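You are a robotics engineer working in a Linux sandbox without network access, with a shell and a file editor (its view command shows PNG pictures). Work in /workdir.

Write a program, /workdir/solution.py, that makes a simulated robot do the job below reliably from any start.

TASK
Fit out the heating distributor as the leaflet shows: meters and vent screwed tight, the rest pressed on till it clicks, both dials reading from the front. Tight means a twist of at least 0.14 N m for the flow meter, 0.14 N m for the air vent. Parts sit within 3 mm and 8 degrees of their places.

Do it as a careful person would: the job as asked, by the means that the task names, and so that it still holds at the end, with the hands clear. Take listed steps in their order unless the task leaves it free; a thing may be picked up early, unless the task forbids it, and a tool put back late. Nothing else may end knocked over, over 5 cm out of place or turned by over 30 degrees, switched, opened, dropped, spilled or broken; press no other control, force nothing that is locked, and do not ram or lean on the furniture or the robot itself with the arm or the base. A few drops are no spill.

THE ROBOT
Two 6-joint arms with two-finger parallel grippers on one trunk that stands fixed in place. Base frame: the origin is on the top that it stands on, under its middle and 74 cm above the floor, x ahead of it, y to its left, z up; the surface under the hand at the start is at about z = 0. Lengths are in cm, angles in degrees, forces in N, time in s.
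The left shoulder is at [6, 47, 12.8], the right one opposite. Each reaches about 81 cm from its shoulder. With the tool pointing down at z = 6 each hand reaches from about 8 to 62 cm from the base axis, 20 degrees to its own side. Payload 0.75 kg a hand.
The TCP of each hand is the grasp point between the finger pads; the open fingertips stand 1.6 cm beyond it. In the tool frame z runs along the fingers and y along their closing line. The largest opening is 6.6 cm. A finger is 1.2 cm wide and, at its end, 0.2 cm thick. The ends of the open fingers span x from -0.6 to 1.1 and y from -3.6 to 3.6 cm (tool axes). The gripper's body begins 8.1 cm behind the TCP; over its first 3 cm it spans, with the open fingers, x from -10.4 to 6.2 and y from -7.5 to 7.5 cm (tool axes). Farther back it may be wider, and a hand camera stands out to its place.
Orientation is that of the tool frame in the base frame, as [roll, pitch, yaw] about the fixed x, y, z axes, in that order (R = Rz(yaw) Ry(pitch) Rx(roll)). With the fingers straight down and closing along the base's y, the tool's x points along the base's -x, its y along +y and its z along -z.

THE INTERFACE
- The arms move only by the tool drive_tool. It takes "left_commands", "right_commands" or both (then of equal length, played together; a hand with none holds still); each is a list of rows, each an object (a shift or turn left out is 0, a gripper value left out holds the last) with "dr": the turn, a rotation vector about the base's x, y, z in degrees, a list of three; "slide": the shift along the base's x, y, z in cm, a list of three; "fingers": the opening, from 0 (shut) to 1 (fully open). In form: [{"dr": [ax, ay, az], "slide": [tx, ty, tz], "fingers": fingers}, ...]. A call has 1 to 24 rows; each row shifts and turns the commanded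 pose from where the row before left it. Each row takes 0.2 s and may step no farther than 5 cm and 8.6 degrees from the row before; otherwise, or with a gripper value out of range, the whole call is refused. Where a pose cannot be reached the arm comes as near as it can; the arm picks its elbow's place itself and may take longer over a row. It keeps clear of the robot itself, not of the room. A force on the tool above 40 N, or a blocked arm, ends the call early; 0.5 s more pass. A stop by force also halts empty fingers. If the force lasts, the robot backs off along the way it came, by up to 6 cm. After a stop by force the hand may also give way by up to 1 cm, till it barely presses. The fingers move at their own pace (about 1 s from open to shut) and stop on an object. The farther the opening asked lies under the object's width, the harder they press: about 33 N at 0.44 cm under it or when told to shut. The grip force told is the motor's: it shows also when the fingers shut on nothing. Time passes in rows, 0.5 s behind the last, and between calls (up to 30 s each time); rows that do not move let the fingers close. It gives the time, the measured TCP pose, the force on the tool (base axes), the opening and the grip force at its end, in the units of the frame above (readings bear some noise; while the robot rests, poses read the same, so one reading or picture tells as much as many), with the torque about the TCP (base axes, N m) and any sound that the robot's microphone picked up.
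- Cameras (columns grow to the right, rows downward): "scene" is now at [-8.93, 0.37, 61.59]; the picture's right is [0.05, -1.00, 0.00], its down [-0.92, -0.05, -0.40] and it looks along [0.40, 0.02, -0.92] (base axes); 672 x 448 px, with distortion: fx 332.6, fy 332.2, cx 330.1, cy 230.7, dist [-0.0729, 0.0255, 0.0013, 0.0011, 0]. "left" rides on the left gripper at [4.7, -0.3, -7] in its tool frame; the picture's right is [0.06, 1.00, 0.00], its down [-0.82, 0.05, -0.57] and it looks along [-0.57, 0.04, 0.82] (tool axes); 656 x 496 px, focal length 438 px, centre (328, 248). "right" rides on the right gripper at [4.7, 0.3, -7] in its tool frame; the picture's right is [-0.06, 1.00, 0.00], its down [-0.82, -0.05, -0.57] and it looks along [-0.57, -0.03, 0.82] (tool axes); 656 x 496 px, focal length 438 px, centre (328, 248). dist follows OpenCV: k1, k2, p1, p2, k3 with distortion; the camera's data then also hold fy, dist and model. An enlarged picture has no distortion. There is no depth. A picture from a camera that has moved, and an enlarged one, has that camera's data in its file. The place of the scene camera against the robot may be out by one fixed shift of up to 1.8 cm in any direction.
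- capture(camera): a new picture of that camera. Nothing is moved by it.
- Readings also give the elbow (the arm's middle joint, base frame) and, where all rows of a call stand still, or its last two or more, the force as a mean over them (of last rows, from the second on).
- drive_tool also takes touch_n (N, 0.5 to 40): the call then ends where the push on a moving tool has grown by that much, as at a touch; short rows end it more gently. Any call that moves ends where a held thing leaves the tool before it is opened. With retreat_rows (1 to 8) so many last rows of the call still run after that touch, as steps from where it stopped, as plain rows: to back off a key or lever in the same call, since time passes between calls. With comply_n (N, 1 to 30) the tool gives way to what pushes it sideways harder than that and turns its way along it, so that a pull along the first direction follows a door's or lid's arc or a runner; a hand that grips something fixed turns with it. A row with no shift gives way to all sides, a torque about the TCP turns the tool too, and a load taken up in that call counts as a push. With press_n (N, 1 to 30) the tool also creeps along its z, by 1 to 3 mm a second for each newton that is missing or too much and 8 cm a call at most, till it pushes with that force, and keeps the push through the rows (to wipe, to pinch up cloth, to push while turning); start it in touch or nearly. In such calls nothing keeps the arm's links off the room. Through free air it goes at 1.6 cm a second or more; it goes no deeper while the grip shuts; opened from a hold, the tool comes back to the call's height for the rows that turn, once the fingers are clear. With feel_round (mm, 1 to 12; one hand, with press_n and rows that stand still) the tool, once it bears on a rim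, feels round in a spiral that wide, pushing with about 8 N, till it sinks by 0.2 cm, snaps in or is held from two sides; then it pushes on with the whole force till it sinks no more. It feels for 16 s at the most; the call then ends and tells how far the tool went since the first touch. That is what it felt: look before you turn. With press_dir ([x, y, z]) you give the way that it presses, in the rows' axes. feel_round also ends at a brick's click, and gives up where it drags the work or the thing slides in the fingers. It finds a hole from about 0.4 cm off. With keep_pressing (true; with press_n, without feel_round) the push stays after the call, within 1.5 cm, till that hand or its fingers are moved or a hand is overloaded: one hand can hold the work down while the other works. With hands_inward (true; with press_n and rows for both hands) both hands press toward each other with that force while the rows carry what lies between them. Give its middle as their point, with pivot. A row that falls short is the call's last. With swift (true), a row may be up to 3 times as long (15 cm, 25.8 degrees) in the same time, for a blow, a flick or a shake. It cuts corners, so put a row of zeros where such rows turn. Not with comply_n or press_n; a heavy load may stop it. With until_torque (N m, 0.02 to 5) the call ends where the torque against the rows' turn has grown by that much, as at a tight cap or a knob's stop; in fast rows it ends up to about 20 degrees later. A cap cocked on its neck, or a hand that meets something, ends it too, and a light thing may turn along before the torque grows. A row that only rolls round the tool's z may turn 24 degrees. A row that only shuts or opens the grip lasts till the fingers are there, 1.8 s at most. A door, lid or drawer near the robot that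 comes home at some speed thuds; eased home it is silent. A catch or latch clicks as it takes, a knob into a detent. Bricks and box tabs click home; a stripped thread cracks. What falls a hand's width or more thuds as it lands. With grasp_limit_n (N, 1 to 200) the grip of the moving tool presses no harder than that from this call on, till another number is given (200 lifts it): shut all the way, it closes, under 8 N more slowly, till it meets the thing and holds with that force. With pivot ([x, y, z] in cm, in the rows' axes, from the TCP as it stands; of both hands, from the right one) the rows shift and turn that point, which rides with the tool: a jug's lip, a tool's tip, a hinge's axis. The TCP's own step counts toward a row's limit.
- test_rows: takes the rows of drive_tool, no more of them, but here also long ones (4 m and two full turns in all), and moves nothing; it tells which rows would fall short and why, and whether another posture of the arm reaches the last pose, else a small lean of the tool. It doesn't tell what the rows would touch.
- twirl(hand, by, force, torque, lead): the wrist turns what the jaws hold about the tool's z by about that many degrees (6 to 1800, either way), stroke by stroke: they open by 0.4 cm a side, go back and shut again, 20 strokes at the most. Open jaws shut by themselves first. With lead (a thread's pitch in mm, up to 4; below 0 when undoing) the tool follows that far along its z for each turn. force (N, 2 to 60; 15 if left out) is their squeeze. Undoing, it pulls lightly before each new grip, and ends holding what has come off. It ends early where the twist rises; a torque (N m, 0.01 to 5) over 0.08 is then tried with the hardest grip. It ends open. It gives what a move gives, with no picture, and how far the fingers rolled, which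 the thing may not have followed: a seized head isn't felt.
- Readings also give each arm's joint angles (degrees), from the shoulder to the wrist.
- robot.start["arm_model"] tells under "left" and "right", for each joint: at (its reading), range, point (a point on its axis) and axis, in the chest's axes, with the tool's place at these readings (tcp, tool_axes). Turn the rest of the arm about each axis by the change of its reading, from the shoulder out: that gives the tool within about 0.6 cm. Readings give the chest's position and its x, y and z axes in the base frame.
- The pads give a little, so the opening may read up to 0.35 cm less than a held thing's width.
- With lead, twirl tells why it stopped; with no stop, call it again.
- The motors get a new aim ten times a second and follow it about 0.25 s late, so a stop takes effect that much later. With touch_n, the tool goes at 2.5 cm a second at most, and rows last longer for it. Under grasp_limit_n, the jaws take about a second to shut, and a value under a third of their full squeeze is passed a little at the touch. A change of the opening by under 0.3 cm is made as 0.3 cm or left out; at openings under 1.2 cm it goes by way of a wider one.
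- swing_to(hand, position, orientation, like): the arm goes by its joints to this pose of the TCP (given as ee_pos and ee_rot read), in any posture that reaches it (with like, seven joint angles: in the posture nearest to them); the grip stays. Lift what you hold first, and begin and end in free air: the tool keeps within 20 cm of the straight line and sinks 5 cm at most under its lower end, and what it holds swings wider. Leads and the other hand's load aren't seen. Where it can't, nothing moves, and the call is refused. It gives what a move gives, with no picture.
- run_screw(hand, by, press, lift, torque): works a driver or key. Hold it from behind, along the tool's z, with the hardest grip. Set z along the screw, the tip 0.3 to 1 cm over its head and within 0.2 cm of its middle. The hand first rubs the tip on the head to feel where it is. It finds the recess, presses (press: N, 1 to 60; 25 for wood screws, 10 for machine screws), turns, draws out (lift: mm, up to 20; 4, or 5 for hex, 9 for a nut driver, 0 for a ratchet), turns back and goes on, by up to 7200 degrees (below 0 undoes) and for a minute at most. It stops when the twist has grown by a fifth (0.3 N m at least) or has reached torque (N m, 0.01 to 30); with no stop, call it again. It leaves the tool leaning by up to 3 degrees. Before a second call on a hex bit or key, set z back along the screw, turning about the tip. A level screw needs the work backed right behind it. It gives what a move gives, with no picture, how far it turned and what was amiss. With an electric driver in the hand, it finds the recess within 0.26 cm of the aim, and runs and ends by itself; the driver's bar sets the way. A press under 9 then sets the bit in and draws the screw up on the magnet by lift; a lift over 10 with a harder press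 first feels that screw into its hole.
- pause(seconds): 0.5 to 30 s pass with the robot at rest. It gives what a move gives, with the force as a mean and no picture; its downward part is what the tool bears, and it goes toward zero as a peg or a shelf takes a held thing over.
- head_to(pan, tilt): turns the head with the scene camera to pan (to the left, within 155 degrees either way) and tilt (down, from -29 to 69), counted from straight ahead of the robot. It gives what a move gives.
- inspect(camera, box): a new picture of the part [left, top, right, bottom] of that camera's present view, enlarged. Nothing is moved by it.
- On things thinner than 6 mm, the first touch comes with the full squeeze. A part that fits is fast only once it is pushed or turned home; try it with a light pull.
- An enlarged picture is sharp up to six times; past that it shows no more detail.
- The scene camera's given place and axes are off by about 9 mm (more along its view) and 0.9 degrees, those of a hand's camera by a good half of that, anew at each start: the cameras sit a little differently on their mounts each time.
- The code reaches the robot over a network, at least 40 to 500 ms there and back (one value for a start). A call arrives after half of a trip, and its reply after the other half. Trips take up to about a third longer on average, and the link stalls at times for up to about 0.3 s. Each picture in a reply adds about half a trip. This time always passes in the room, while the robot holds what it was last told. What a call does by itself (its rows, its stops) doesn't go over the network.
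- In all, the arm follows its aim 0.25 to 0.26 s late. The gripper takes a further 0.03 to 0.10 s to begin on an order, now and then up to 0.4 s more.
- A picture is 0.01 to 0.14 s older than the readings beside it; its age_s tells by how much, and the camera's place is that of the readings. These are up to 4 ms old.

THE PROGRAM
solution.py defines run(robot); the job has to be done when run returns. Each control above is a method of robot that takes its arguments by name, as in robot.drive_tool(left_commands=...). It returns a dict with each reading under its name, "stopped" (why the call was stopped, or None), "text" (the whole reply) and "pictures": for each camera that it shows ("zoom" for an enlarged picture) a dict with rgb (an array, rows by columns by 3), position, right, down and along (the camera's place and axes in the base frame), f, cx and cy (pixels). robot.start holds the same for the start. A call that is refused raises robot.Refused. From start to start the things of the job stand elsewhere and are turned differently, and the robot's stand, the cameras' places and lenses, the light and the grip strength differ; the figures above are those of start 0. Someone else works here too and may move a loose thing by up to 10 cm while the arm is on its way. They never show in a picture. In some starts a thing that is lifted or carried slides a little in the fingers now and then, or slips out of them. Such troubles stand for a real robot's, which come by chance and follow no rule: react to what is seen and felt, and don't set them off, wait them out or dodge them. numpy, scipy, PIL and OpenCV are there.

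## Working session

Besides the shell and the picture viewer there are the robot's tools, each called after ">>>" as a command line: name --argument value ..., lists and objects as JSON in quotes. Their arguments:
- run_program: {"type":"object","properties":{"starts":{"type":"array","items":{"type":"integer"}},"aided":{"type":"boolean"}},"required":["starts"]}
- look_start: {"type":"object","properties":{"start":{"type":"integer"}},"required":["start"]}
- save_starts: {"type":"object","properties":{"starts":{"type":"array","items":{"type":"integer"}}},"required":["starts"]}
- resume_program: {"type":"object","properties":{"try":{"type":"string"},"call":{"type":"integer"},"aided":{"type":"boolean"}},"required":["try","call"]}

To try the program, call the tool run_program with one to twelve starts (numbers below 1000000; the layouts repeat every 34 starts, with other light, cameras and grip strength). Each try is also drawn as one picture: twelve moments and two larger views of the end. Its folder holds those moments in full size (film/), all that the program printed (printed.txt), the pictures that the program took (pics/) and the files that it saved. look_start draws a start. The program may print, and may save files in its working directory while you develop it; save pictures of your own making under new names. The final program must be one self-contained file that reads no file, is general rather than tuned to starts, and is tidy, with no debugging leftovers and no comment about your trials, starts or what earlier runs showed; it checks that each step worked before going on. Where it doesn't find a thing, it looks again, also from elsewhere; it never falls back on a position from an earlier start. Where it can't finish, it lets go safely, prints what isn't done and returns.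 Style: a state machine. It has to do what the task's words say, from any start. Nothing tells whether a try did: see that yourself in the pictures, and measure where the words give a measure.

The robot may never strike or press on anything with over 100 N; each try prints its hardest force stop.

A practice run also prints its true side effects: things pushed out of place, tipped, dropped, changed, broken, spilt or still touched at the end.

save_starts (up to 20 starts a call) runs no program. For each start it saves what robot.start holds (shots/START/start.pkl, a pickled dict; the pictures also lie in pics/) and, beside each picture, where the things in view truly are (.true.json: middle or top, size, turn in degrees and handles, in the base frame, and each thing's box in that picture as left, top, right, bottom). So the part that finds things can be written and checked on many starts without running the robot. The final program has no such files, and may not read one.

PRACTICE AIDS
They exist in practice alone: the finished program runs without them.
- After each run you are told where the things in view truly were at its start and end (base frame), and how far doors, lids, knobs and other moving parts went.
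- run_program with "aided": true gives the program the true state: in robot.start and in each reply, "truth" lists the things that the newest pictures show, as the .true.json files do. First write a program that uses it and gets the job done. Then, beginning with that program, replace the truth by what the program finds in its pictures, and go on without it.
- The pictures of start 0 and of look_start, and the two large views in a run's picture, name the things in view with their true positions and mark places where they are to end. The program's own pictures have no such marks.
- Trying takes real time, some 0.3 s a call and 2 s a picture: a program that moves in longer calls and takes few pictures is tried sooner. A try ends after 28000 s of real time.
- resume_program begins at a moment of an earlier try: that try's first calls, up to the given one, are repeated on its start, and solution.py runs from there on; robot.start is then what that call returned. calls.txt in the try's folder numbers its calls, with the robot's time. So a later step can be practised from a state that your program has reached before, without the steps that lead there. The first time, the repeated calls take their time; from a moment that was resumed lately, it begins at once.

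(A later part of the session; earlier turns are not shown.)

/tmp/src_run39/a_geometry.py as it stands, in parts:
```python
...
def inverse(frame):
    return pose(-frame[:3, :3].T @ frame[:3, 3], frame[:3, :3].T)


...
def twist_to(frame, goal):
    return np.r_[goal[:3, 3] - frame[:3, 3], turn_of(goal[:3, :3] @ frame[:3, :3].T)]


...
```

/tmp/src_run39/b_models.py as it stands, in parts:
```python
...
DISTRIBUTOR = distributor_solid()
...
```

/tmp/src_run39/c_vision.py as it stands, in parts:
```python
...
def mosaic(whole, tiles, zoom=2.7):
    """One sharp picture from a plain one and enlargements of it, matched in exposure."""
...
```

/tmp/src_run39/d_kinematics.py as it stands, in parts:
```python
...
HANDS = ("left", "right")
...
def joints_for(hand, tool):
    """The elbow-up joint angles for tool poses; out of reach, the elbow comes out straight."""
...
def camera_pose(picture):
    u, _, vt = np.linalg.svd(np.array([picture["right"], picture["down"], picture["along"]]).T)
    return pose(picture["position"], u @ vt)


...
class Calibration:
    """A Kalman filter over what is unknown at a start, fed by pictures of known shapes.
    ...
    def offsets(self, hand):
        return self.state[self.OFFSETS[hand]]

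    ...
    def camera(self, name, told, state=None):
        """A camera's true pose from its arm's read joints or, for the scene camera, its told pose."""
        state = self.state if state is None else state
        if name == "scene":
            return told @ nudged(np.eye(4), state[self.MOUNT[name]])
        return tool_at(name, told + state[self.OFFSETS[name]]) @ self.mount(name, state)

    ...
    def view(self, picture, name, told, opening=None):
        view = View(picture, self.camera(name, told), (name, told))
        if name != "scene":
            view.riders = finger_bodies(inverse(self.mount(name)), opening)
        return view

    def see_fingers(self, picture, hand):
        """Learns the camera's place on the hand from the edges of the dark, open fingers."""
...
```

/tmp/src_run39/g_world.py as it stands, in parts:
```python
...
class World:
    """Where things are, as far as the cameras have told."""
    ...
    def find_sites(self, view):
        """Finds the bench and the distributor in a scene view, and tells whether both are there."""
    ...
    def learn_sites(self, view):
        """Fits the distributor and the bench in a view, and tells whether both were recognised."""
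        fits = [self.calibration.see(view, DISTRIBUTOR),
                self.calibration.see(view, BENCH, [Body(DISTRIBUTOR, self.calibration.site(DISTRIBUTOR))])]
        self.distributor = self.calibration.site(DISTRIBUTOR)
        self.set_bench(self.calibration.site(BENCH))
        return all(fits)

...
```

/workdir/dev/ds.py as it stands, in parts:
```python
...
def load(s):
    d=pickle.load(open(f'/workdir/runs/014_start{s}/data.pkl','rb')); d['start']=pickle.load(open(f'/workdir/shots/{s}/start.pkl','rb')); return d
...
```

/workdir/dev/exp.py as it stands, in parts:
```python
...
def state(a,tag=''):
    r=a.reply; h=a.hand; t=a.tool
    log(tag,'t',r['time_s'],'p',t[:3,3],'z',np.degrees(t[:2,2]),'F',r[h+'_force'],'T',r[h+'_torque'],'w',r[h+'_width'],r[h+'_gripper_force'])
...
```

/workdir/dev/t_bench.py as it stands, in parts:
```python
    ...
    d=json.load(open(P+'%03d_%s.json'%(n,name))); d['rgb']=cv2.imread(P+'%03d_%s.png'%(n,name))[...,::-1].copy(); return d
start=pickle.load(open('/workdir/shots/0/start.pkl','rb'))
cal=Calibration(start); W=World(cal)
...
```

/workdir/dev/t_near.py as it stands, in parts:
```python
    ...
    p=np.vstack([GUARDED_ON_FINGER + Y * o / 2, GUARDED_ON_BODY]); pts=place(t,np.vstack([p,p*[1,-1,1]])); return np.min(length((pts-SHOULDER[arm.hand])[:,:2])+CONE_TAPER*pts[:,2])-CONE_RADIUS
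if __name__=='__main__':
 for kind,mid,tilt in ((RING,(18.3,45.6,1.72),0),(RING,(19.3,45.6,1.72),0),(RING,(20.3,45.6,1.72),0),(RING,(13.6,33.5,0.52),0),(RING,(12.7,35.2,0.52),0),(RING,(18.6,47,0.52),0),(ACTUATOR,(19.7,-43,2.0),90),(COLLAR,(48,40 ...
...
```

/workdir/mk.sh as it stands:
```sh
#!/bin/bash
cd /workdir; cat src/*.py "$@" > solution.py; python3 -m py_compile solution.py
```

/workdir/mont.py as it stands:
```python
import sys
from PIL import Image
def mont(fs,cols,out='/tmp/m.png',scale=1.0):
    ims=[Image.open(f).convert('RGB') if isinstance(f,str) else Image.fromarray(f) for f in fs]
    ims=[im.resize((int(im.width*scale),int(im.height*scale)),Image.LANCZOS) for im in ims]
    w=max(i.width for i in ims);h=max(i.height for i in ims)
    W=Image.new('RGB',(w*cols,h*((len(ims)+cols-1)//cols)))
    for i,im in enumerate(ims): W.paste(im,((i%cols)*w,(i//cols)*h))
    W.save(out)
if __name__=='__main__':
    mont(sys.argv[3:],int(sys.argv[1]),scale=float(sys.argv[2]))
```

```bash
cd /workdir && cat src/c_vision.py; cat dev/ds.py
```

```text
# ------------------------------------------------------------------ pictures

Fit = namedtuple("Fit", "pose support count information")


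def redrawn(picture, focal, centre, size):
    """A picture as a lens without distortion would have taken it."""
    lens = np.array([[picture["f"], 0, picture["cx"] - 0.5],
                     [0, picture.get("fy", picture["f"]), picture["cy"] - 0.5], [0, 0, 1]])
    ideal = np.array([[focal, 0, centre[0]], [0, focal, centre[1]], [0, 0, 1]])
    maps = cv2.initUndistortRectifyMap(lens, np.array(picture.get("dist", [0] * 5), float), None, ideal,
                                       tuple(size), cv2.CV_32FC1)
    return cv2.remap(picture["rgb"], *maps, cv2.INTER_CUBIC)


def mosaic(whole, tiles, zoom=2.7):
    """One sharp picture from a plain one and enlargements of it, matched in exposure."""
    focal = whole["f"] * zoom
    corners = np.array([(np.array(corner) - (tile["cx"], tile["cy"])) * focal / tile["f"]
                        for tile in tiles for corner in ((0, 0), tile["rgb"].shape[1::-1])])
    centre, size = -corners.min(0), np.ptp(corners, axis=0).astype(int)
    rough = redrawn(whole, focal, centre, size)
    sharp = rough.astype(np.float32)
    for tile in tiles:
        part = redrawn(tile, focal, centre, size)
        inside = cv2.erode(part.any(2).astype(np.uint8), np.ones((5, 5))) > 0
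        a, b = rough[inside][::7].astype(float), part[inside][::7].astype(float)
        fair = (np.minimum(a, b).min(1) > 20) & (np.maximum(a, b).max(1) < 250)
        sharp[inside] = part[inside] * np.median(a[fair] / b[fair], 0)
    return {"rgb": sharp, "f": focal, "cx": centre[0] + 0.5, "cy": centre[1] + 0.5}


def grain_of(tone):
    """The direction across the edges at each pixel, as a vector of up to unit length at twice the angle."""
    gx, gy = cv2.Sobel(tone, -1, 1, 0) / 8, cv2.Sobel(tone, -1, 0, 1) / 8
    grain = np.dstack([np.sum(gx * gx - gy * gy, 2), np.sum(2 * gx * gy, 2)])
    return grain / (length(grain)[..., None] + 0.06 ** 2)


class View:
    """A picture and the true pose of its camera."""

    def __init__(self, picture, camera, source=None):
        self.rgb, self.camera = picture["rgb"], camera
        self.source = source    # the camera's name and what the robot told of its place
        self.riders = []        # bodies that block the view, in the camera's frame
        self.focal = picture["f"]
        self.centre = np.array([picture["cx"], picture["cy"]], float) - 0.5
        if np.any(picture.get("dist", 0)):
            self.rgb = redrawn(picture, self.focal, self.centre, self.rgb.shape[1::-1])
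        self.size = np.array(self.rgb.shape[1::-1])
        self.colours = cv2.GaussianBlur(self.rgb.astype(np.float32), (0, 0), 0.7)
        self.tone = np.log(self.colours + 25)
        self.gain = np.ones(3, np.float32)

    @property
    def eye(self):
        return self.camera[:3, 3]

    @property
    def blockers(self):
        return [Body(solid, self.camera @ frame) for solid, frame in self.riders]

    def pixels(self, points):
        local = place(inverse(self.camera), points)
        return local[..., :2] / np.maximum(local[..., 2:], 1e-3) * self.focal + self.centre

    def rays(self, pixels):
        flat = (np.asarray(pixels, float) - self.centre) / self.focal
        return unit(np.concatenate([flat, np.ones_like(flat[..., :1])], -1)) @ self.camera[:3, :3].T

    def at_height(self, pixels, height):
        rays = self.rays(pixels)
        return self.eye + rays * ((height - self.eye[2]) / np.minimum(rays[..., 2], -1e-3))[..., None]

    def scale(self, point):
        """Pixels per cm at a point."""
        return self.focal / max((point - self.eye) @ self.camera[:3, 2], 1.0)

    def shows(self, points, others=(), border=4):
        pixels, span = self.pixels(points), length(points - self.eye)
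        seen = np.all((pixels > border) & (pixels < self.size - 1 - border), 1)
        rays = unit(points[seen] - self.eye)
        seen[seen] = first_hit([*self.blockers, *others], self.eye, rays) > span[seen] - 0.25
        return seen

    def sample(self, points):
        """The colours at an array of points, in rows and columns."""
        return cv2.remap(self.colours, self.pixels(points).astype(np.float32), None, cv2.INTER_LINEAR) / self.gain

    def bare(self, points, others):
        """Whether the lines of sight through these points are in the picture and meet none of the bodies."""
        flat = points.reshape(-1, 3)
        pixels = self.pixels(flat)
        seen = np.all((pixels > 2) & (pixels < self.size - 3), 1)
        seen[seen] = np.isinf(first_hit([*self.blockers, *others], self.eye, unit(flat[seen] - self.eye)))
        return seen.reshape(points.shape[:-1])

    def across(self, point, reach, spacing):
        """A square grid of points round this one, facing the camera, and the grid's axes."""
        axes = turn_between(self.camera[:3, 2], unit(point - self.eye)) @ self.camera[:3, :3]
        steps = np.arange(-round(reach / spacing), round(reach / spacing) + 1) * spacing
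        return point + grid(steps, steps) @ axes[:, :2].T, axes

    def open_edges(self, solid, frame, others):
        """The edge samples of a solid that nothing hides, in the solid's own frame."""
        eye = place(inverse(frame), self.eye)
        points, tangents = solid.edges(eye)
        seen = self.shows(place(frame, points), others)
        points, tangents = points[seen], tangents[seen]
        seen = solid.depth(eye, unit(points - eye)) > length(points - eye) - 0.25
        return points[seen], tangents[seen]

    def outline(self, frame, points, tangents):
        """Pixels and normals of edge samples, and how a twist moves them along the normals."""
        world = place(frame, points)
        pixels = self.pixels(world)
        run = unit(self.pixels(place(frame, points + 1e-3 * tangents)) - pixels)
        normals = np.c_[-run[:, 1], run[:, 0]]
        depth = (world - self.eye) @ self.camera[:3, 2]
        slope = np.c_[normals * self.focal, -np.sum(normals * (pixels - self.centre), 1)]
        slope = slope @ self.camera[:3, :3].T / depth[:, None]
        return pixels, normals, np.c_[slope, np.radians(np.cross(world - frame[:3, 3], slope))]

    def steps_across(self, pixels, normals, reach):
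        """Offsets and weights of the colour steps along each normal."""
        offsets = np.arange(-reach - 2, reach + 3)
        side, strip = np.c_[normals[:, 1], -normals[:, 0]], 0
        for k in (-1.5, 0, 1.5):
            probes = (pixels + k * side)[:, None] + offsets[None, :, None] * normals[:, None]
            strip = strip + cv2.remap(self.tone, probes.astype(np.float32), None, cv2.INTER_LINEAR,
                                      borderMode=cv2.BORDER_REPLICATE)
        step = length(strip[:, 2:] - strip[:, :-2]) / 6
        a, b, c = step[:, :-2], step[:, 1:-1], step[:, 2:]
        peak = (b >= a) & (b > c)
        fine = np.where(peak, 0.5 * (a - c) / np.minimum(a - 2 * b + c, -1e-9), 0)
        return offsets[2:-2] + fine, np.where(peak, b ** 2 / (b ** 2 + 0.05 ** 2), 0)

    def refine(self, solid, expected, prior, others=(), start=None, widths=(3, 2, 1.4, 1, 1)):
        """Draws the solid's edges onto the picture's, held to the expected pose by the prior."""
        frame = expected if start is None else start
        for stage, width in enumerate(widths):
            if stage in (0, len(widths) - 2):
                points, tangents = self.open_edges(solid, frame, others)
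                if len(points) < 15:
                    return Fit(frame, 0.0, 0, np.zeros((6, 6)))
            pixels, normals, motion = self.outline(frame, points, tangents)
            offsets, weights = self.steps_across(pixels, normals, int(2.5 * width + 2))
            astray, twist = twist_to(expected, frame), np.zeros(6)
            for _ in range(5):
                pull = weights * np.exp(-0.5 * ((offsets - (motion @ twist)[:, None]) / width) ** 2)
                total = pull.sum(1)
                weighted = motion.T * (total / (total + 0.3) / (6 * width ** 2))
                information = weighted @ motion
                aims = np.sum(pull * offsets, 1) / (total + 1e-9)
                twist = np.linalg.solve(information + prior, weighted @ aims - prior @ astray)
            frame = nudged(frame, twist)
        return Fit(frame, np.minimum(total, 1).mean(), len(points), information)

    def guesses(self, solid, frame, others, reach, spins=(0,), zooms=(1,)):
        """Poses near this one whose edges best match the picture's edge directions."""
        points, tangents = self.open_edges(solid, frame, others)
        if len(points) < 15:
            return []
        grain = cv2.GaussianBlur(grain_of(cv2.pyrDown(self.tone)), (0, 0), 1.0)
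        reach, rim = int(reach / 2) + 1, 30
        grain = np.pad(grain.astype(np.float32), [(reach + rim,) * 2] * 2 + [(0, 0)])
        middle = place(frame, points).mean(0)
        ray, found = middle - self.eye, []
        for spin, zoom in itertools.product(spins, zooms):
            trial = pose(self.eye + ray * zoom, turn(unit(ray) * spin)) @ shifted(frame, -middle)
            pixels, normals, _ = self.outline(trial, points, tangents)
            cells = np.clip(np.round(pixels / 2).astype(int) + rim, 0, self.size // 2 + 2 * rim - 1)
            low, high = cells.min(0), cells.max(0) + 1
            stamp = np.zeros((*(high - low)[::-1], 2), np.float32)
            np.add.at(stamp, tuple((cells - low).T[::-1]),
                      np.c_[normals[:, 0] ** 2 - normals[:, 1] ** 2, 2 * normals[:, 0] * normals[:, 1]])
            window = grain[low[1]:high[1] + 2 * reach, low[0]:high[0] + 2 * reach]
            _, best, _, where = cv2.minMaxLoc(cv2.matchTemplate(window, stamp, cv2.TM_CCORR))
            aim = self.rays(self.pixels(middle) + 2.0 * (np.array(where) - reach))
            found.append((best, pose(self.eye, turn_between(unit(ray), aim)) @ shifted(trial, -self.eye)))
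        return [guess for _, guess in sorted(found, key=lambda pair: -pair[0])[:3]]

    def locate(self, solid, expected, prior, others=(), start=None):
        """Fits a solid, searching as widely as the prior leaves open."""
        points, tangents = self.open_edges(solid, expected, others)
        if len(points) < 15:
            return Fit(expected, 0.0, 0, np.zeros((6, 6)))
        motion, spread = self.outline(expected, points, tangents)[2], np.linalg.inv(prior)
        reach = 2 * np.sqrt(np.percentile(np.sum(motion @ spread * motion, 1), 80))
        starts, wide = [expected if start is None else start], reach > 40 and start is None
        if reach > 6 and start is None:
            starts += self.guesses(solid, expected, others, min(reach, 120),
                                   (-6, -4, -2, 0, 2, 4, 6) if wide else (0,), (0.96, 1, 1.04) if wide else (1,))
        if wide:
            starts += [self.refine(solid, expected, prior, others, start, (12, 8, 5)).pose for start in starts]
        fits = [self.refine(solid, expected, prior, others, start) for start in starts]
        return max(fits, key=lambda fit: fit.support * min(1, fit.count / len(points)))


from lib import *
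STARTS=[0,2,3,4,6,7,9,11,13,14,15,16]
def load(s):
    d=pickle.load(open(f'/workdir/runs/014_start{s}/data.pkl','rb')); d['start']=pickle.load(open(f'/workdir/shots/{s}/start.pkl','rb')); return d
def fixed(cal):
    B=cal.site(BENCH); D=cal.site(DISTRIBUTOR)
    return [Body(DISTRIBUTOR,D),*(Body(b,D) for b in DISTRIBUTOR_FEET),*(Body(b,np.eye(4)) for b in STANDS)]
def calibrated(s,bench=True):
    d=load(s); cal=Calibration(d['start']); sup=[]
    for h,i in zip(HANDS,(0,7)): f=cal.see_fingers(d['hand'][i],h); sup.append('F%d'%(f.support*100 if f else 0))
    v=cal.view(mosaic(d['plain'],d['scene']),'scene',camera_pose(d['plain']))
    balance(v,pose([32,0,0]),[])
    B,sb=find_site(v,BENCH_MARKS,np.arange(-30,31,1.5)); cal.set_site(BENCH,B,2); balance(v,B,[])
    D,sd=find_site(v,DISTRIBUTOR_MARKS,np.arange(0,360,3)); cal.set_site(DISTRIBUTOR,D,2); sup.append('%.2f %.2f'%(sb,sd))
    mk=lambda p:cal.view(p,p['hand'],p['read'],p['w'])
    for w in [v]+d['hand']+[v]:
        w=w if w is v else mk(w); w.camera=cal.camera(*w.source)
        f=cal.see(w,DISTRIBUTOR); g=(bench or w is v) and cal.see(w,BENCH,[Body(DISTRIBUTOR,cal.site(DISTRIBUTOR))]); sup.append('%d/%d'%(f.support*100 if f else 0,g.support*100 if g else 0))
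    return d,cal,v,[mk(p) for p in d['hand']],' '.join(sup)
def quick(s):
    import os
    f=f'/tmp/cal{s}.pkl'
    if not os.path.exists(f):
        d,cal,v,hv,sup=calibrated(s); pickle.dump((cal.state,cal.spread),open(f,'wb'))
    d=load(s); cal=Calibration(d['start']); cal.state,cal.spread=pickle.load(open(f,'rb'))
    v=cal.view(mosaic(d['plain'],d['scene']),'scene',camera_pose(d['plain'])); hv=[cal.view(p,p['hand'],p['read'],p['w']) for p in d['hand']]
    for w in [v]+hv: balance(w,cal.site(BENCH),fixed(cal))
    cal.leaf,sc=find_site(v,LEAFLET_MARKS,cal.state[35]+np.arange(-3,3.1,1)); cal.ls=(round(sc,2),place(inverse(cal.site(BENCH)),cal.leaf[:3,3])[:2])
    return d,cal,v,hv
def u8(v): v.rgb=np.clip(v.rgb/max(1,v.gain[1]),0,255).astype(np.uint8); return v
COL=dict(zip(KINDS,[(0,255,0),(0,255,255),(255,255,0),(255,0,255),(0,160,0),(0,255,255),(255,128,0)]))
```

```bash
cd /workdir && sed -n 1,31p src/f_finding.py; cat runs/041_start255/pics/005_zoom.json; echo; cat runs/041_start255/pics/004_scene.json; echo; cat runs/041_start255/pics/000_left.json; echo; ls runs/041_start255/v00[0-3]*; python3 mont.py 1 0.8 $(ls runs/041_start255/v00[0-3]*.jpg | head -1)
```

```text
# ------------------------------------------------------------- finding things

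BOARD_COLOUR, TABLE_COLOUR = np.array([150, 128, 102]), np.array([190, 154, 106])
PLAN_CELL, STAMP_CELL, EDGE_WEIGHT = 0.4, 0.25, 4.5
PLAN = grid(np.arange(-8, 72, PLAN_CELL), np.arange(-66, 66, PLAN_CELL))

Sighting = namedtuple("Sighting", "kind pose support agreement share evidence")


def plan_at(height):
    return np.dstack([PLAN, np.full(PLAN.shape[:2], height)])


def paints_of(colours):
    """How much each colour looks like each paint, from 0 to 1."""
    r, g, b = np.moveaxis(np.log(np.maximum(colours, 0) + 12), -1, 0)
    warmth = g - b
    redness = r - g - 0.04 - 0.5 * warmth
    red = ramp(redness, 0.15, 0.35) * ramp(warmth, 0.6, 0.45)
    blue = ramp(warmth, -0.12, -0.25)
    plain = ramp(warmth, 0.18, 0.08) * (1 - blue) * (1 - red)
    black = ramp(g, 4.5, 4.2) * ramp(warmth, 0.35, 0.2) * (1 - blue) * (1 - red)
    return {"red": red, "blue": blue, "black": black,
            "orange": ramp(redness, 0.06, 0.14) * ramp(warmth, 0.35, 0.5),
            "brass": ramp(warmth, 0.42, 0.55) * ramp(redness, 0.15, 0.08),
            "white": plain * ramp(g, 4.0, 4.7),
            "grey": plain * ramp(g, 3.5, 3.9) * ramp(g, 5.8, 5.4),
            "shaded": 0.3 + 0.7 * np.maximum(plain, black) - 2 * ramp(warmth, -0.2, -0.35),
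            "clear": 0.3 + 0.7 * np.maximum(np.maximum(plain, black), red)}


{"position": [-8.11, -0.01, 62.22], "right": [-0.0006, -1.0, 0.0], "down": [-0.8824, 0.0006, -0.4705], "along": [0.4705, -0.0003, -0.8824], "f": 877.4, "cx": 967.9, "cy": 448.2, "age_s": 0.09}
{"position": [-8.11, -0.01, 62.22], "right": [-0.0006, -1.0, 0.0], "down": [-0.8824, 0.0006, -0.4705], "along": [0.4705, -0.0003, -0.8824], "f": 317.4, "cx": 330.1, "cy": 230.7, "fy": 316.9, "dist": [-0.0729, 0.0255, 0.0013, 0.0011, 0], "model": "radial", "age_s": 0.091}
{"position": [25.9, 28.34, 39.19], "right": [-0.0572, 0.9983, 0.0039], "down": [0.8196, 0.0447, 0.5711], "along": [0.57, 0.0359, -0.8209], "f": 437.7, "cx": 328.0, "cy": 248.0, "age_s": 0.07}
runs/041_start255/v0010.jpg
runs/041_start255/v0027.jpg
runs/041_start255/v0030.jpg
runs/041_start255/v0031.jpg
runs/041_start255/v0033.jpg
runs/041_start255/v0034.jpg
runs/041_start255/v0036.jpg
runs/041_start255/v0038.jpg
```

View /tmp/m.png

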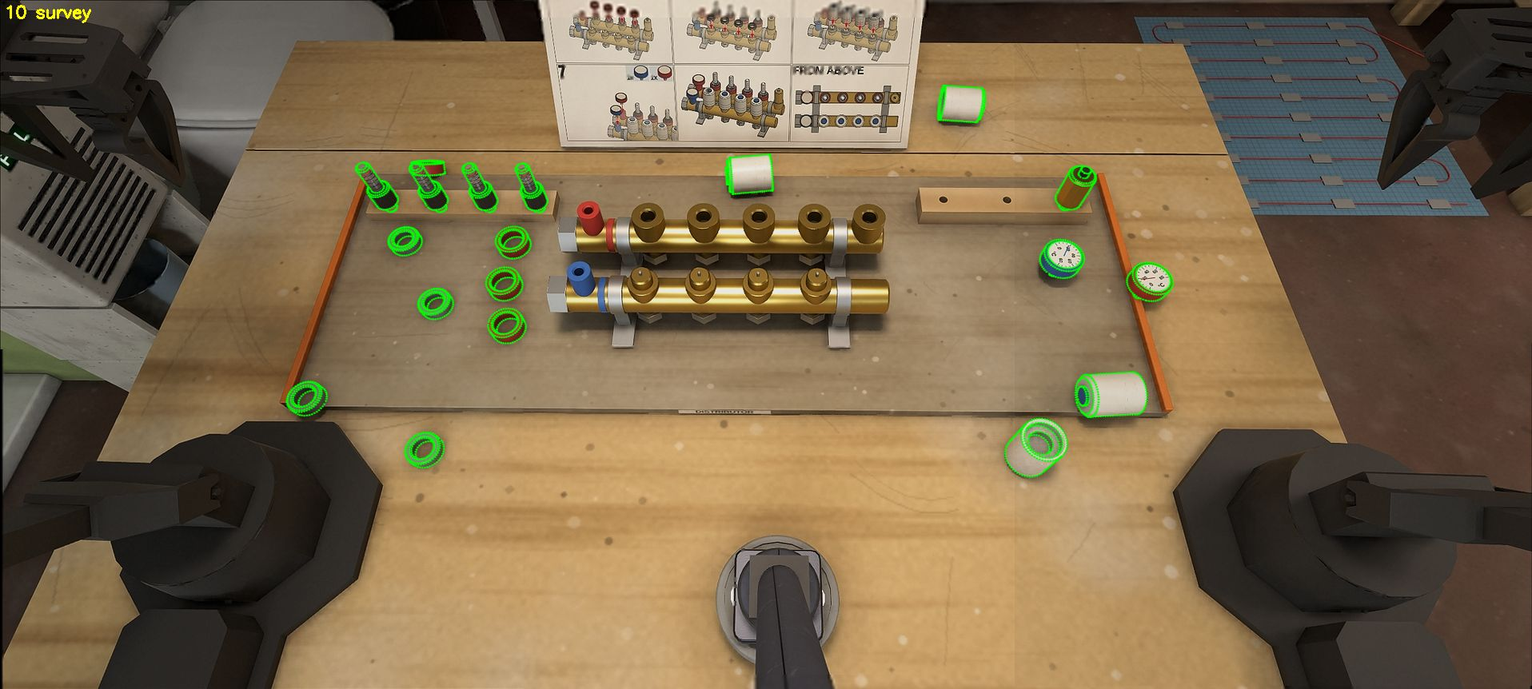

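```bash
cd /workdir && ls runs/041_start255/pics | sed -n 21,60p | tr '\n' ' '; cat dev/lib.py; cat > dev/replay.py <<'EOF'
"""replays get_bearings of a run from its saved pictures"""
from lib import *
import json, glob, os
S0=pickle.load(open('/workdir/shots/0/start.pkl','rb')); NOM=Calibration(S0).nominal
def pic(f):
    d=json.load(open(f[:-4]+'.json')); d['rgb']=cv2.imread(f)[...,::-1].copy(); return d
def setup(run):
    fs=sorted(glob.glob(f'/workdir/runs/{run}/pics/*.png'),key=lambda f:int(os.path.basename(f).split('_')[0]))
    name=lambda f:os.path.basename(f)[:-4].split('_')[1]
    start={h:pic(f'/workdir/runs/{run}/pics/000_{h}.png') for h in HANDS}
    rest=[f for f in fs if not os.path.basename(f).startswith('000')]
    whole=pic(rest[0]); tiles=[pic(f) for f in rest[1:7]]; hands=[(name(f),pic(f)) for f in rest[7:15]]
    assert [h for h,_ in hands]==['left']*4+['right']*4,[h for h,_ in hands]
    return start,whole,tiles,hands
def fresh(start):
    cal=Calibration(S0)
    for h in HANDS: cal.see_fingers(start[h],h)
    return cal
def hand_view(cal,h,p): return cal.view(p,h,joints_for(h,camera_pose(p)@inverse(NOM[h])),6.6)
def replay(run,verbose=True):
    start,whole,tiles,hands=setup(run); cal=fresh(start); W=World(cal); out=[]
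    obs=Calibration.observe
    def spy(self,view,solid,predict,noise,*a,**k):
        before=self.state.copy(); r=obs(self,view,solid,predict,noise,*a,**k)
        out.append('%s%s'%('D' if solid is DISTRIBUTOR else 'B','%d/%d'%(r.support*100,r.count) if r else '-')); return r
    cal.observe=spy.__get__(cal)
    scene=cal.view(mosaic(whole,tiles),'scene',camera_pose(whole)); W.find_sites(scene); first=W.distributor.copy()
    if verbose: print(out,cal.state[30:].round(1))
    for h,p in hands:
        n=len(out); W.learn_sites(hand_view(cal,h,p))
        if verbose: print(h,out[n:],cal.state[30:].round(1),cal.offsets(h).round(1),cal.state[24:30].round(1))
    scene.camera=cal.camera(*scene.source); W.learn_sites(scene)
    print(run,' '.join(out),'moved',twist_to(first,W.distributor)[[0,1,5]].round(1),'scene',cal.state[24:30].round(1),flush=True)
    return W
if __name__=='__main__':
    for r in sys.argv[1:]: replay(r,len(sys.argv)==2)
EOF
./mk.sh; cd dev; time python3 replay.py 041_start255
```

```text
013_left.json 013_left.png 015_left.json 015_left.png 018_left.json 018_left.png 020_left.json 020_left.png 024_right.json 024_right.png 026_right.json 026_right.png 029_right.json 029_right.png 031_right.json 031_right.png 035_left.json 035_left.png 036_left.json 036_left.png 038_left.json 038_left.png 039_left.json 039_left.png 042_left.json 042_left.png 044_left.json 044_left.png 053_left.json 053_left.png 056_left.json 056_left.png 061_left.json 061_left.png 066_right.json 066_right.png 068_right.json 068_right.png 074_right.json 074_right.png import sys,glob,pickle,time,json
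sys.path.insert(0,'/workdir')
for _f in sorted(glob.glob('/workdir/src/*.py')): exec(compile(open(_f).read(),_f,'exec'))
from mont import mont
np.set_printoptions(precision=2,suppress=True,linewidth=170)
def draw(v,solid,T,others=(),img=None,scale=1,col=(0,255,0)):
    P,_=v.open_edges(solid,T,others); uv=v.pixels(place(T,P))
    if img is None: img=cv2.resize(v.rgb,None,fx=scale,fy=scale,interpolation=cv2.INTER_CUBIC)
    for u in (uv+0.5)*scale-0.5: cv2.circle(img,(int(u[0]*16),int(u[1]*16)),12,col,-1,cv2.LINE_AA,4)
    return img
def oldview(cal,pic):
    if pic['cam']=='scene': told=camera_pose(pic); return View(pic,cal.camera('scene',told)),told
    h=pic['hand']; q=joints_for(h,pose(pic['tp'],pic['tR']))
    return View(pic,cal.camera(h,q),finger_bodies(tool_at(h,q+cal.offsets(h)),pic['w'])),q
def bundle(make,p,free,items,widths,reg=1.0):
    """items: [view,pose,prior,expected,others]"""
    for sg in widths:
        S=make(p); Ss=[make({**p,k:p[k]+1e-7}) for k in free]
        A=np.eye(len(free))*reg; b=np.zeros(len(free)); scs=[]
        for it in items:
            v,T,prior,T0,oth=it; f=v.refine(S,T0,prior,oth,T,(sg,sg)); T=it[1]=f.pose; scs.append(f.support)
            if f.count<20: continue
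            eye=place(inverse(T),v.eye); P,D=S.edges(eye); ok=v.shows(place(T,P),oth)&(S.depth(eye,unit(P-eye))>length(P-eye)-0.25)
            uv,nn,J=v.outline(T,P[ok],D[ok]); off,w=v.steps_across(uv,nn,int(2.5*sg+2))
            e=w*np.exp(-0.5*(off/sg)**2); tot=e.sum(1); tgt=(e*off).sum(1)/(tot+1e-9); W=tot/(tot+0.3)/6/sg**2; K=[]
            for s2 in Ss:
                P2=s2.edges(eye)[0]
                K.append(((v.pixels(place(T,P2[ok]))-uv)*nn).sum(1)/1e-7 if len(P2)==len(P) else np.zeros(ok.sum()))
            K=np.clip(np.array(K).T,-500,500); H=(J.T*W)@J+prior; C=(K.T*W)@J
            A+=(K.T*W)@K-C@np.linalg.solve(H,C.T); b+=(K.T*W)@tgt-C@np.linalg.solve(H,(J.T*W)@tgt-prior@twist_to(T0,T))
        for k,x in zip(free,np.linalg.solve(A,b)): p[k]+=1.2*x
    return np.mean(scs)
['D86/1948', 'B77/1268'] [ 31.6   3.8 -90.6  32.6   3.1  -0.6]
left ['D58/1378', 'B-'] [ 33.    0.9 -91.   34.    0.2  -1. ] [-0.  -0.7  0.2  1.1 -4.6  2.8] [ 2.6 -1.3  0.3 -0.1  0.1  0.4]
left ['D-', 'B-'] [ 33.    0.9 -91.   34.    0.2  -1. ] [-0.  -0.7  0.2  1.1 -4.6  2.8] [ 2.6 -1.3  0.3 -0.1  0.1  0.4]
left ['D-', 'B-'] [ 33.    0.9 -91.   34.    0.2  -1. ] [-0.  -0.7  0.2  1.1 -4.6  2.8] [ 2.6 -1.3  0.3 -0.1  0.1  0.4]
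left ['D-', 'B-'] [ 33.    0.9 -91.   34.    0.2  -1. ] [-0.  -0.7  0.2  1.1 -4.6  2.8] [ 2.6 -1.3  0.3 -0.1  0.1  0.4]
right ['D61/1156', 'B-'] [ 31.8   0.2 -91.9  32.8  -0.5  -1.9] [-1.7  0.2 -0.8  2.5  2.4  5.4] [ 2.6 -0.2 -0.3 -0.1  0.5  1.2]
right ['D58/1511', 'B-'] [ 31.6   0.1 -92.2  32.6  -0.6  -2.2] [-1.6  0.  -0.6  2.7  2.7  5.7] [ 2.5 -0.  -0.4 -0.1  0.7  1.5]
right ['D63/1041', 'B-'] [ 31.7   0.  -91.7  32.7  -0.7  -1.7] [-1.9 -0.  -0.5  2.7  2.5  4.8] [ 3.  -0.2 -0.3 -0.1  0.4  1. ]
right ['D-', 'B-'] [ 31.7   0.  -91.7  32.7  -0.7  -1.7] [-1.9 -0.  -0.5  2.7  2.5  4.8] [ 3.  -0.2 -0.3 -0.1  0.4  1. ]
041_start255 D86/1948 B77/1268 D58/1378 B- D- B- D- B- D- B- D61/1156 B- D58/1511 B- D63/1041 B- D- B- D86/1948 B77/1268 moved [ 0.1 -3.8 -1.1] scene [ 3.  -0.2 -0.3 -0.2  0.4  1. ]
real	0m4.701s
user	0m5.641s
sys	0m0.200s
```

```bash
cd /workdir; cat src/c_vision.py; cat dev/replay.py
```

```text
# ------------------------------------------------------------------ pictures

Fit = namedtuple("Fit", "pose support count information")


def redrawn(picture, focal, centre, size):
    """A picture as a lens without distortion would have taken it."""
    lens = np.array([[picture["f"], 0, picture["cx"] - 0.5],
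                     [0, picture.get("fy", picture["f"]), picture["cy"] - 0.5], [0, 0, 1]])
    ideal = np.array([[focal, 0, centre[0]], [0, focal, centre[1]], [0, 0, 1]])
    maps = cv2.initUndistortRectifyMap(lens, np.array(picture.get("dist", [0] * 5), float), None, ideal,
                                       tuple(size), cv2.CV_32FC1)
    return cv2.remap(picture["rgb"], *maps, cv2.INTER_CUBIC)


def mosaic(whole, tiles, zoom=2.7):
    """One sharp picture from a plain one and enlargements of it, matched in exposure."""
    focal = whole["f"] * zoom
    corners = np.array([(np.array(corner) - (tile["cx"], tile["cy"])) * focal / tile["f"]
                        for tile in tiles for corner in ((0, 0), tile["rgb"].shape[1::-1])])
    centre, size = -corners.min(0), np.ptp(corners, axis=0).astype(int)
    rough = redrawn(whole, focal, centre, size)
    sharp = rough.astype(np.float32)
    for tile in tiles:
        part = redrawn(tile, focal, centre, size)
        inside = cv2.erode(part.any(2).astype(np.uint8), np.ones((5, 5))) > 0
        a, b = rough[inside][::7].astype(float), part[inside][::7].astype(float)
        fair = (np.minimum(a, b).min(1) > 20) & (np.maximum(a, b).max(1) < 250)
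        sharp[inside] = part[inside] * np.median(a[fair] / b[fair], 0)
    return {"rgb": sharp, "f": focal, "cx": centre[0] + 0.5, "cy": centre[1] + 0.5}


def grain_of(tone):
    """The direction across the edges at each pixel, as a vector of up to unit length at twice the angle."""
    gx, gy = cv2.Sobel(tone, -1, 1, 0) / 8, cv2.Sobel(tone, -1, 0, 1) / 8
    grain = np.dstack([np.sum(gx * gx - gy * gy, 2), np.sum(2 * gx * gy, 2)])
    return grain / (length(grain)[..., None] + 0.06 ** 2)


class View:
    """A picture and the true pose of its camera."""

    def __init__(self, picture, camera, source=None):
        self.rgb, self.camera = picture["rgb"], camera
        self.source = source    # the camera's name and what the robot told of its place
        self.riders = []        # bodies that block the view, in the camera's frame
        self.focal = picture["f"]
        self.centre = np.array([picture["cx"], picture["cy"]], float) - 0.5
        if np.any(picture.get("dist", 0)):
            self.rgb = redrawn(picture, self.focal, self.centre, self.rgb.shape[1::-1])
        self.size = np.array(self.rgb.shape[1::-1])
        self.colours = cv2.GaussianBlur(self.rgb.astype(np.float32), (0, 0), 0.7)
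        self.tone = np.log(self.colours + 25)
        self.gain = np.ones(3, np.float32)

    @property
    def eye(self):
        return self.camera[:3, 3]

    @property
    def blockers(self):
        return [Body(solid, self.camera @ frame) for solid, frame in self.riders]

    def pixels(self, points):
        local = place(inverse(self.camera), points)
        return local[..., :2] / np.maximum(local[..., 2:], 1e-3) * self.focal + self.centre

    def rays(self, pixels):
        flat = (np.asarray(pixels, float) - self.centre) / self.focal
        return unit(np.concatenate([flat, np.ones_like(flat[..., :1])], -1)) @ self.camera[:3, :3].T

    def at_height(self, pixels, height):
        rays = self.rays(pixels)
        return self.eye + rays * ((height - self.eye[2]) / np.minimum(rays[..., 2], -1e-3))[..., None]

    def scale(self, point):
        """Pixels per cm at a point."""
        return self.focal / max((point - self.eye) @ self.camera[:3, 2], 1.0)

    def shows(self, points, others=(), border=4):
        pixels, span = self.pixels(points), length(points - self.eye)
        seen = np.all((pixels > border) & (pixels < self.size - 1 - border), 1)
        rays = unit(points[seen] - self.eye)
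        seen[seen] = first_hit([*self.blockers, *others], self.eye, rays) > span[seen] - 0.25
        return seen

    def sample(self, points):
        """The colours at an array of points, in rows and columns."""
        return cv2.remap(self.colours, self.pixels(points).astype(np.float32), None, cv2.INTER_LINEAR) / self.gain

    def bare(self, points, others):
        """Whether the lines of sight through these points are in the picture and meet none of the bodies."""
        flat = points.reshape(-1, 3)
        pixels = self.pixels(flat)
        seen = np.all((pixels > 2) & (pixels < self.size - 3), 1)
        seen[seen] = np.isinf(first_hit([*self.blockers, *others], self.eye, unit(flat[seen] - self.eye)))
        return seen.reshape(points.shape[:-1])

    def across(self, point, reach, spacing):
        """A square grid of points round this one, facing the camera, and the grid's axes."""
        axes = turn_between(self.camera[:3, 2], unit(point - self.eye)) @ self.camera[:3, :3]
        steps = np.arange(-round(reach / spacing), round(reach / spacing) + 1) * spacing
        return point + grid(steps, steps) @ axes[:, :2].T, axes

    def open_edges(self, solid, frame, others):
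        """The edge samples of a solid that nothing hides, in the solid's own frame."""
        eye = place(inverse(frame), self.eye)
        points, tangents = solid.edges(eye)
        seen = self.shows(place(frame, points), others)
        points, tangents = points[seen], tangents[seen]
        seen = solid.depth(eye, unit(points - eye)) > length(points - eye) - 0.25
        return points[seen], tangents[seen]

    def outline(self, frame, points, tangents):
        """Pixels and normals of edge samples, and how a twist moves them along the normals."""
        world = place(frame, points)
        pixels = self.pixels(world)
        run = unit(self.pixels(place(frame, points + 1e-3 * tangents)) - pixels)
        normals = np.c_[-run[:, 1], run[:, 0]]
        depth = (world - self.eye) @ self.camera[:3, 2]
        slope = np.c_[normals * self.focal, -np.sum(normals * (pixels - self.centre), 1)]
        slope = slope @ self.camera[:3, :3].T / depth[:, None]
        return pixels, normals, np.c_[slope, np.radians(np.cross(world - frame[:3, 3], slope))]

    def steps_across(self, pixels, normals, reach):
        """Offsets and weights of the colour steps along each normal."""
        offsets = np.arange(-reach - 2, reach + 3)
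        side, strip = np.c_[normals[:, 1], -normals[:, 0]], 0
        for k in (-1.5, 0, 1.5):
            probes = (pixels + k * side)[:, None] + offsets[None, :, None] * normals[:, None]
            strip = strip + cv2.remap(self.tone, probes.astype(np.float32), None, cv2.INTER_LINEAR,
                                      borderMode=cv2.BORDER_REPLICATE)
        step = length(strip[:, 2:] - strip[:, :-2]) / 6
        a, b, c = step[:, :-2], step[:, 1:-1], step[:, 2:]
        peak = (b >= a) & (b > c)
        fine = np.where(peak, 0.5 * (a - c) / np.minimum(a - 2 * b + c, -1e-9), 0)
        return offsets[2:-2] + fine, np.where(peak, b ** 2 / (b ** 2 + 0.05 ** 2), 0)

    def refine(self, solid, expected, prior, others=(), start=None, widths=(3, 2, 1.4, 1, 1)):
        """Draws the solid's edges onto the picture's, held to the expected pose by the prior."""
        frame = expected if start is None else start
        for stage, width in enumerate(widths):
            if stage in (0, len(widths) - 2):
                points, tangents = self.open_edges(solid, frame, others)
                if len(points) < 15:
                    return Fit(frame, 0.0, 0, np.zeros((6, 6)))
            pixels, normals, motion = self.outline(frame, points, tangents)
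            offsets, weights = self.steps_across(pixels, normals, int(2.5 * width + 2))
            astray, twist = twist_to(expected, frame), np.zeros(6)
            for _ in range(5):
                pull = weights * np.exp(-0.5 * ((offsets - (motion @ twist)[:, None]) / width) ** 2)
                total = pull.sum(1)
                weighted = motion.T * (total / (total + 0.3) / (6 * width ** 2))
                information = weighted @ motion
                aims = np.sum(pull * offsets, 1) / (total + 1e-9)
                twist = np.linalg.solve(information + prior, weighted @ aims - prior @ astray)
            frame = nudged(frame, twist)
        return Fit(frame, np.minimum(total, 1).mean(), len(points), information)

    def guesses(self, solid, frame, others, reach, spins=(0,), zooms=(1,)):
        """Poses near this one whose edges best match the picture's edge directions."""
        points, tangents = self.open_edges(solid, frame, others)
        if len(points) < 15:
            return []
        grain = cv2.GaussianBlur(grain_of(cv2.pyrDown(self.tone)), (0, 0), 1.0)
        reach, rim = int(reach / 2) + 1, 30
        grain = np.pad(grain.astype(np.float32), [(reach + rim,) * 2] * 2 + [(0, 0)])
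        middle = place(frame, points).mean(0)
        ray, found = middle - self.eye, []
        for spin, zoom in itertools.product(spins, zooms):
            trial = pose(self.eye + ray * zoom, turn(unit(ray) * spin)) @ shifted(frame, -middle)
            pixels, normals, _ = self.outline(trial, points, tangents)
            cells = np.clip(np.round(pixels / 2).astype(int) + rim, 0, self.size // 2 + 2 * rim - 1)
            low, high = cells.min(0), cells.max(0) + 1
            stamp = np.zeros((*(high - low)[::-1], 2), np.float32)
            np.add.at(stamp, tuple((cells - low).T[::-1]),
                      np.c_[normals[:, 0] ** 2 - normals[:, 1] ** 2, 2 * normals[:, 0] * normals[:, 1]])
            window = grain[low[1]:high[1] + 2 * reach, low[0]:high[0] + 2 * reach]
            _, best, _, where = cv2.minMaxLoc(cv2.matchTemplate(window, stamp, cv2.TM_CCORR))
            aim = self.rays(self.pixels(middle) + 2.0 * (np.array(where) - reach))
            found.append((best, pose(self.eye, turn_between(unit(ray), aim)) @ shifted(trial, -self.eye)))
        return [guess for _, guess in sorted(found, key=lambda pair: -pair[0])[:3]]

    def locate(self, solid, expected, prior, others=(), start=None):
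        """Fits a solid, searching as widely as the prior leaves open."""
        points, tangents = self.open_edges(solid, expected, others)
        if len(points) < 15:
            return Fit(expected, 0.0, 0, np.zeros((6, 6)))
        motion, spread = self.outline(expected, points, tangents)[2], np.linalg.inv(prior)
        reach = 2 * np.sqrt(np.percentile(np.sum(motion @ spread * motion, 1), 80))
        starts, wide = [expected if start is None else start], reach > 40 and start is None
        if reach > 6 and start is None:
            starts += self.guesses(solid, expected, others, min(reach, 120),
                                   (-6, -4, -2, 0, 2, 4, 6) if wide else (0,), (0.96, 1, 1.04) if wide else (1,))
        if wide:
            starts += [self.refine(solid, expected, prior, others, start, (12, 8, 5)).pose for start in starts]
        fits = [self.refine(solid, expected, prior, others, start) for start in starts]
        return max(fits, key=lambda fit: fit.support * min(1, fit.count / len(points)))


"""replays get_bearings of a run from its saved pictures"""
from lib import *
import json, glob, os
S0=pickle.load(open('/workdir/shots/0/start.pkl','rb')); NOM=Calibration(S0).nominal
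def pic(f):
    d=json.load(open(f[:-4]+'.json')); d['rgb']=cv2.imread(f)[...,::-1].copy(); return d
def setup(run):
    fs=sorted(glob.glob(f'/workdir/runs/{run}/pics/*.png'),key=lambda f:int(os.path.basename(f).split('_')[0]))
    name=lambda f:os.path.basename(f)[:-4].split('_')[1]
    start={h:pic(f'/workdir/runs/{run}/pics/000_{h}.png') for h in HANDS}
    rest=[f for f in fs if not os.path.basename(f).startswith('000')]
    whole=pic(rest[0]); tiles=[pic(f) for f in rest[1:7]]; hands=[(name(f),pic(f)) for f in rest[7:15]]
    assert [h for h,_ in hands]==['left']*4+['right']*4,[h for h,_ in hands]
    return start,whole,tiles,hands
def fresh(start):
    cal=Calibration(S0)
    for h in HANDS: cal.see_fingers(start[h],h)
    return cal
def hand_view(cal,h,p): return cal.view(p,h,joints_for(h,camera_pose(p)@inverse(NOM[h])),6.6)
def replay(run,verbose=True):
    start,whole,tiles,hands=setup(run); cal=fresh(start); W=World(cal); out=[]
    obs=Calibration.observe
    def spy(self,view,solid,predict,noise,*a,**k):
        before=self.state.copy(); r=obs(self,view,solid,predict,noise,*a,**k)
        out.append('%s%s'%('D' if solid is DISTRIBUTOR else 'B','%d/%d'%(r.support*100,r.count) if r else '-')); return r
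    cal.observe=spy.__get__(cal)
    scene=cal.view(mosaic(whole,tiles),'scene',camera_pose(whole)); W.find_sites(scene); first=W.distributor.copy()
    if verbose: print(out,cal.state[30:].round(1))
    for h,p in hands:
        n=len(out); W.learn_sites(hand_view(cal,h,p))
        if verbose: print(h,out[n:],cal.state[30:].round(1),cal.offsets(h).round(1),cal.state[24:30].round(1))
    scene.camera=cal.camera(*scene.source); W.learn_sites(scene)
    print(run,' '.join(out),'moved',twist_to(first,W.distributor)[[0,1,5]].round(1),'scene',cal.state[24:30].round(1),flush=True)
    return W
if __name__=='__main__':
    for r in sys.argv[1:]: replay(r,len(sys.argv)==2)
```

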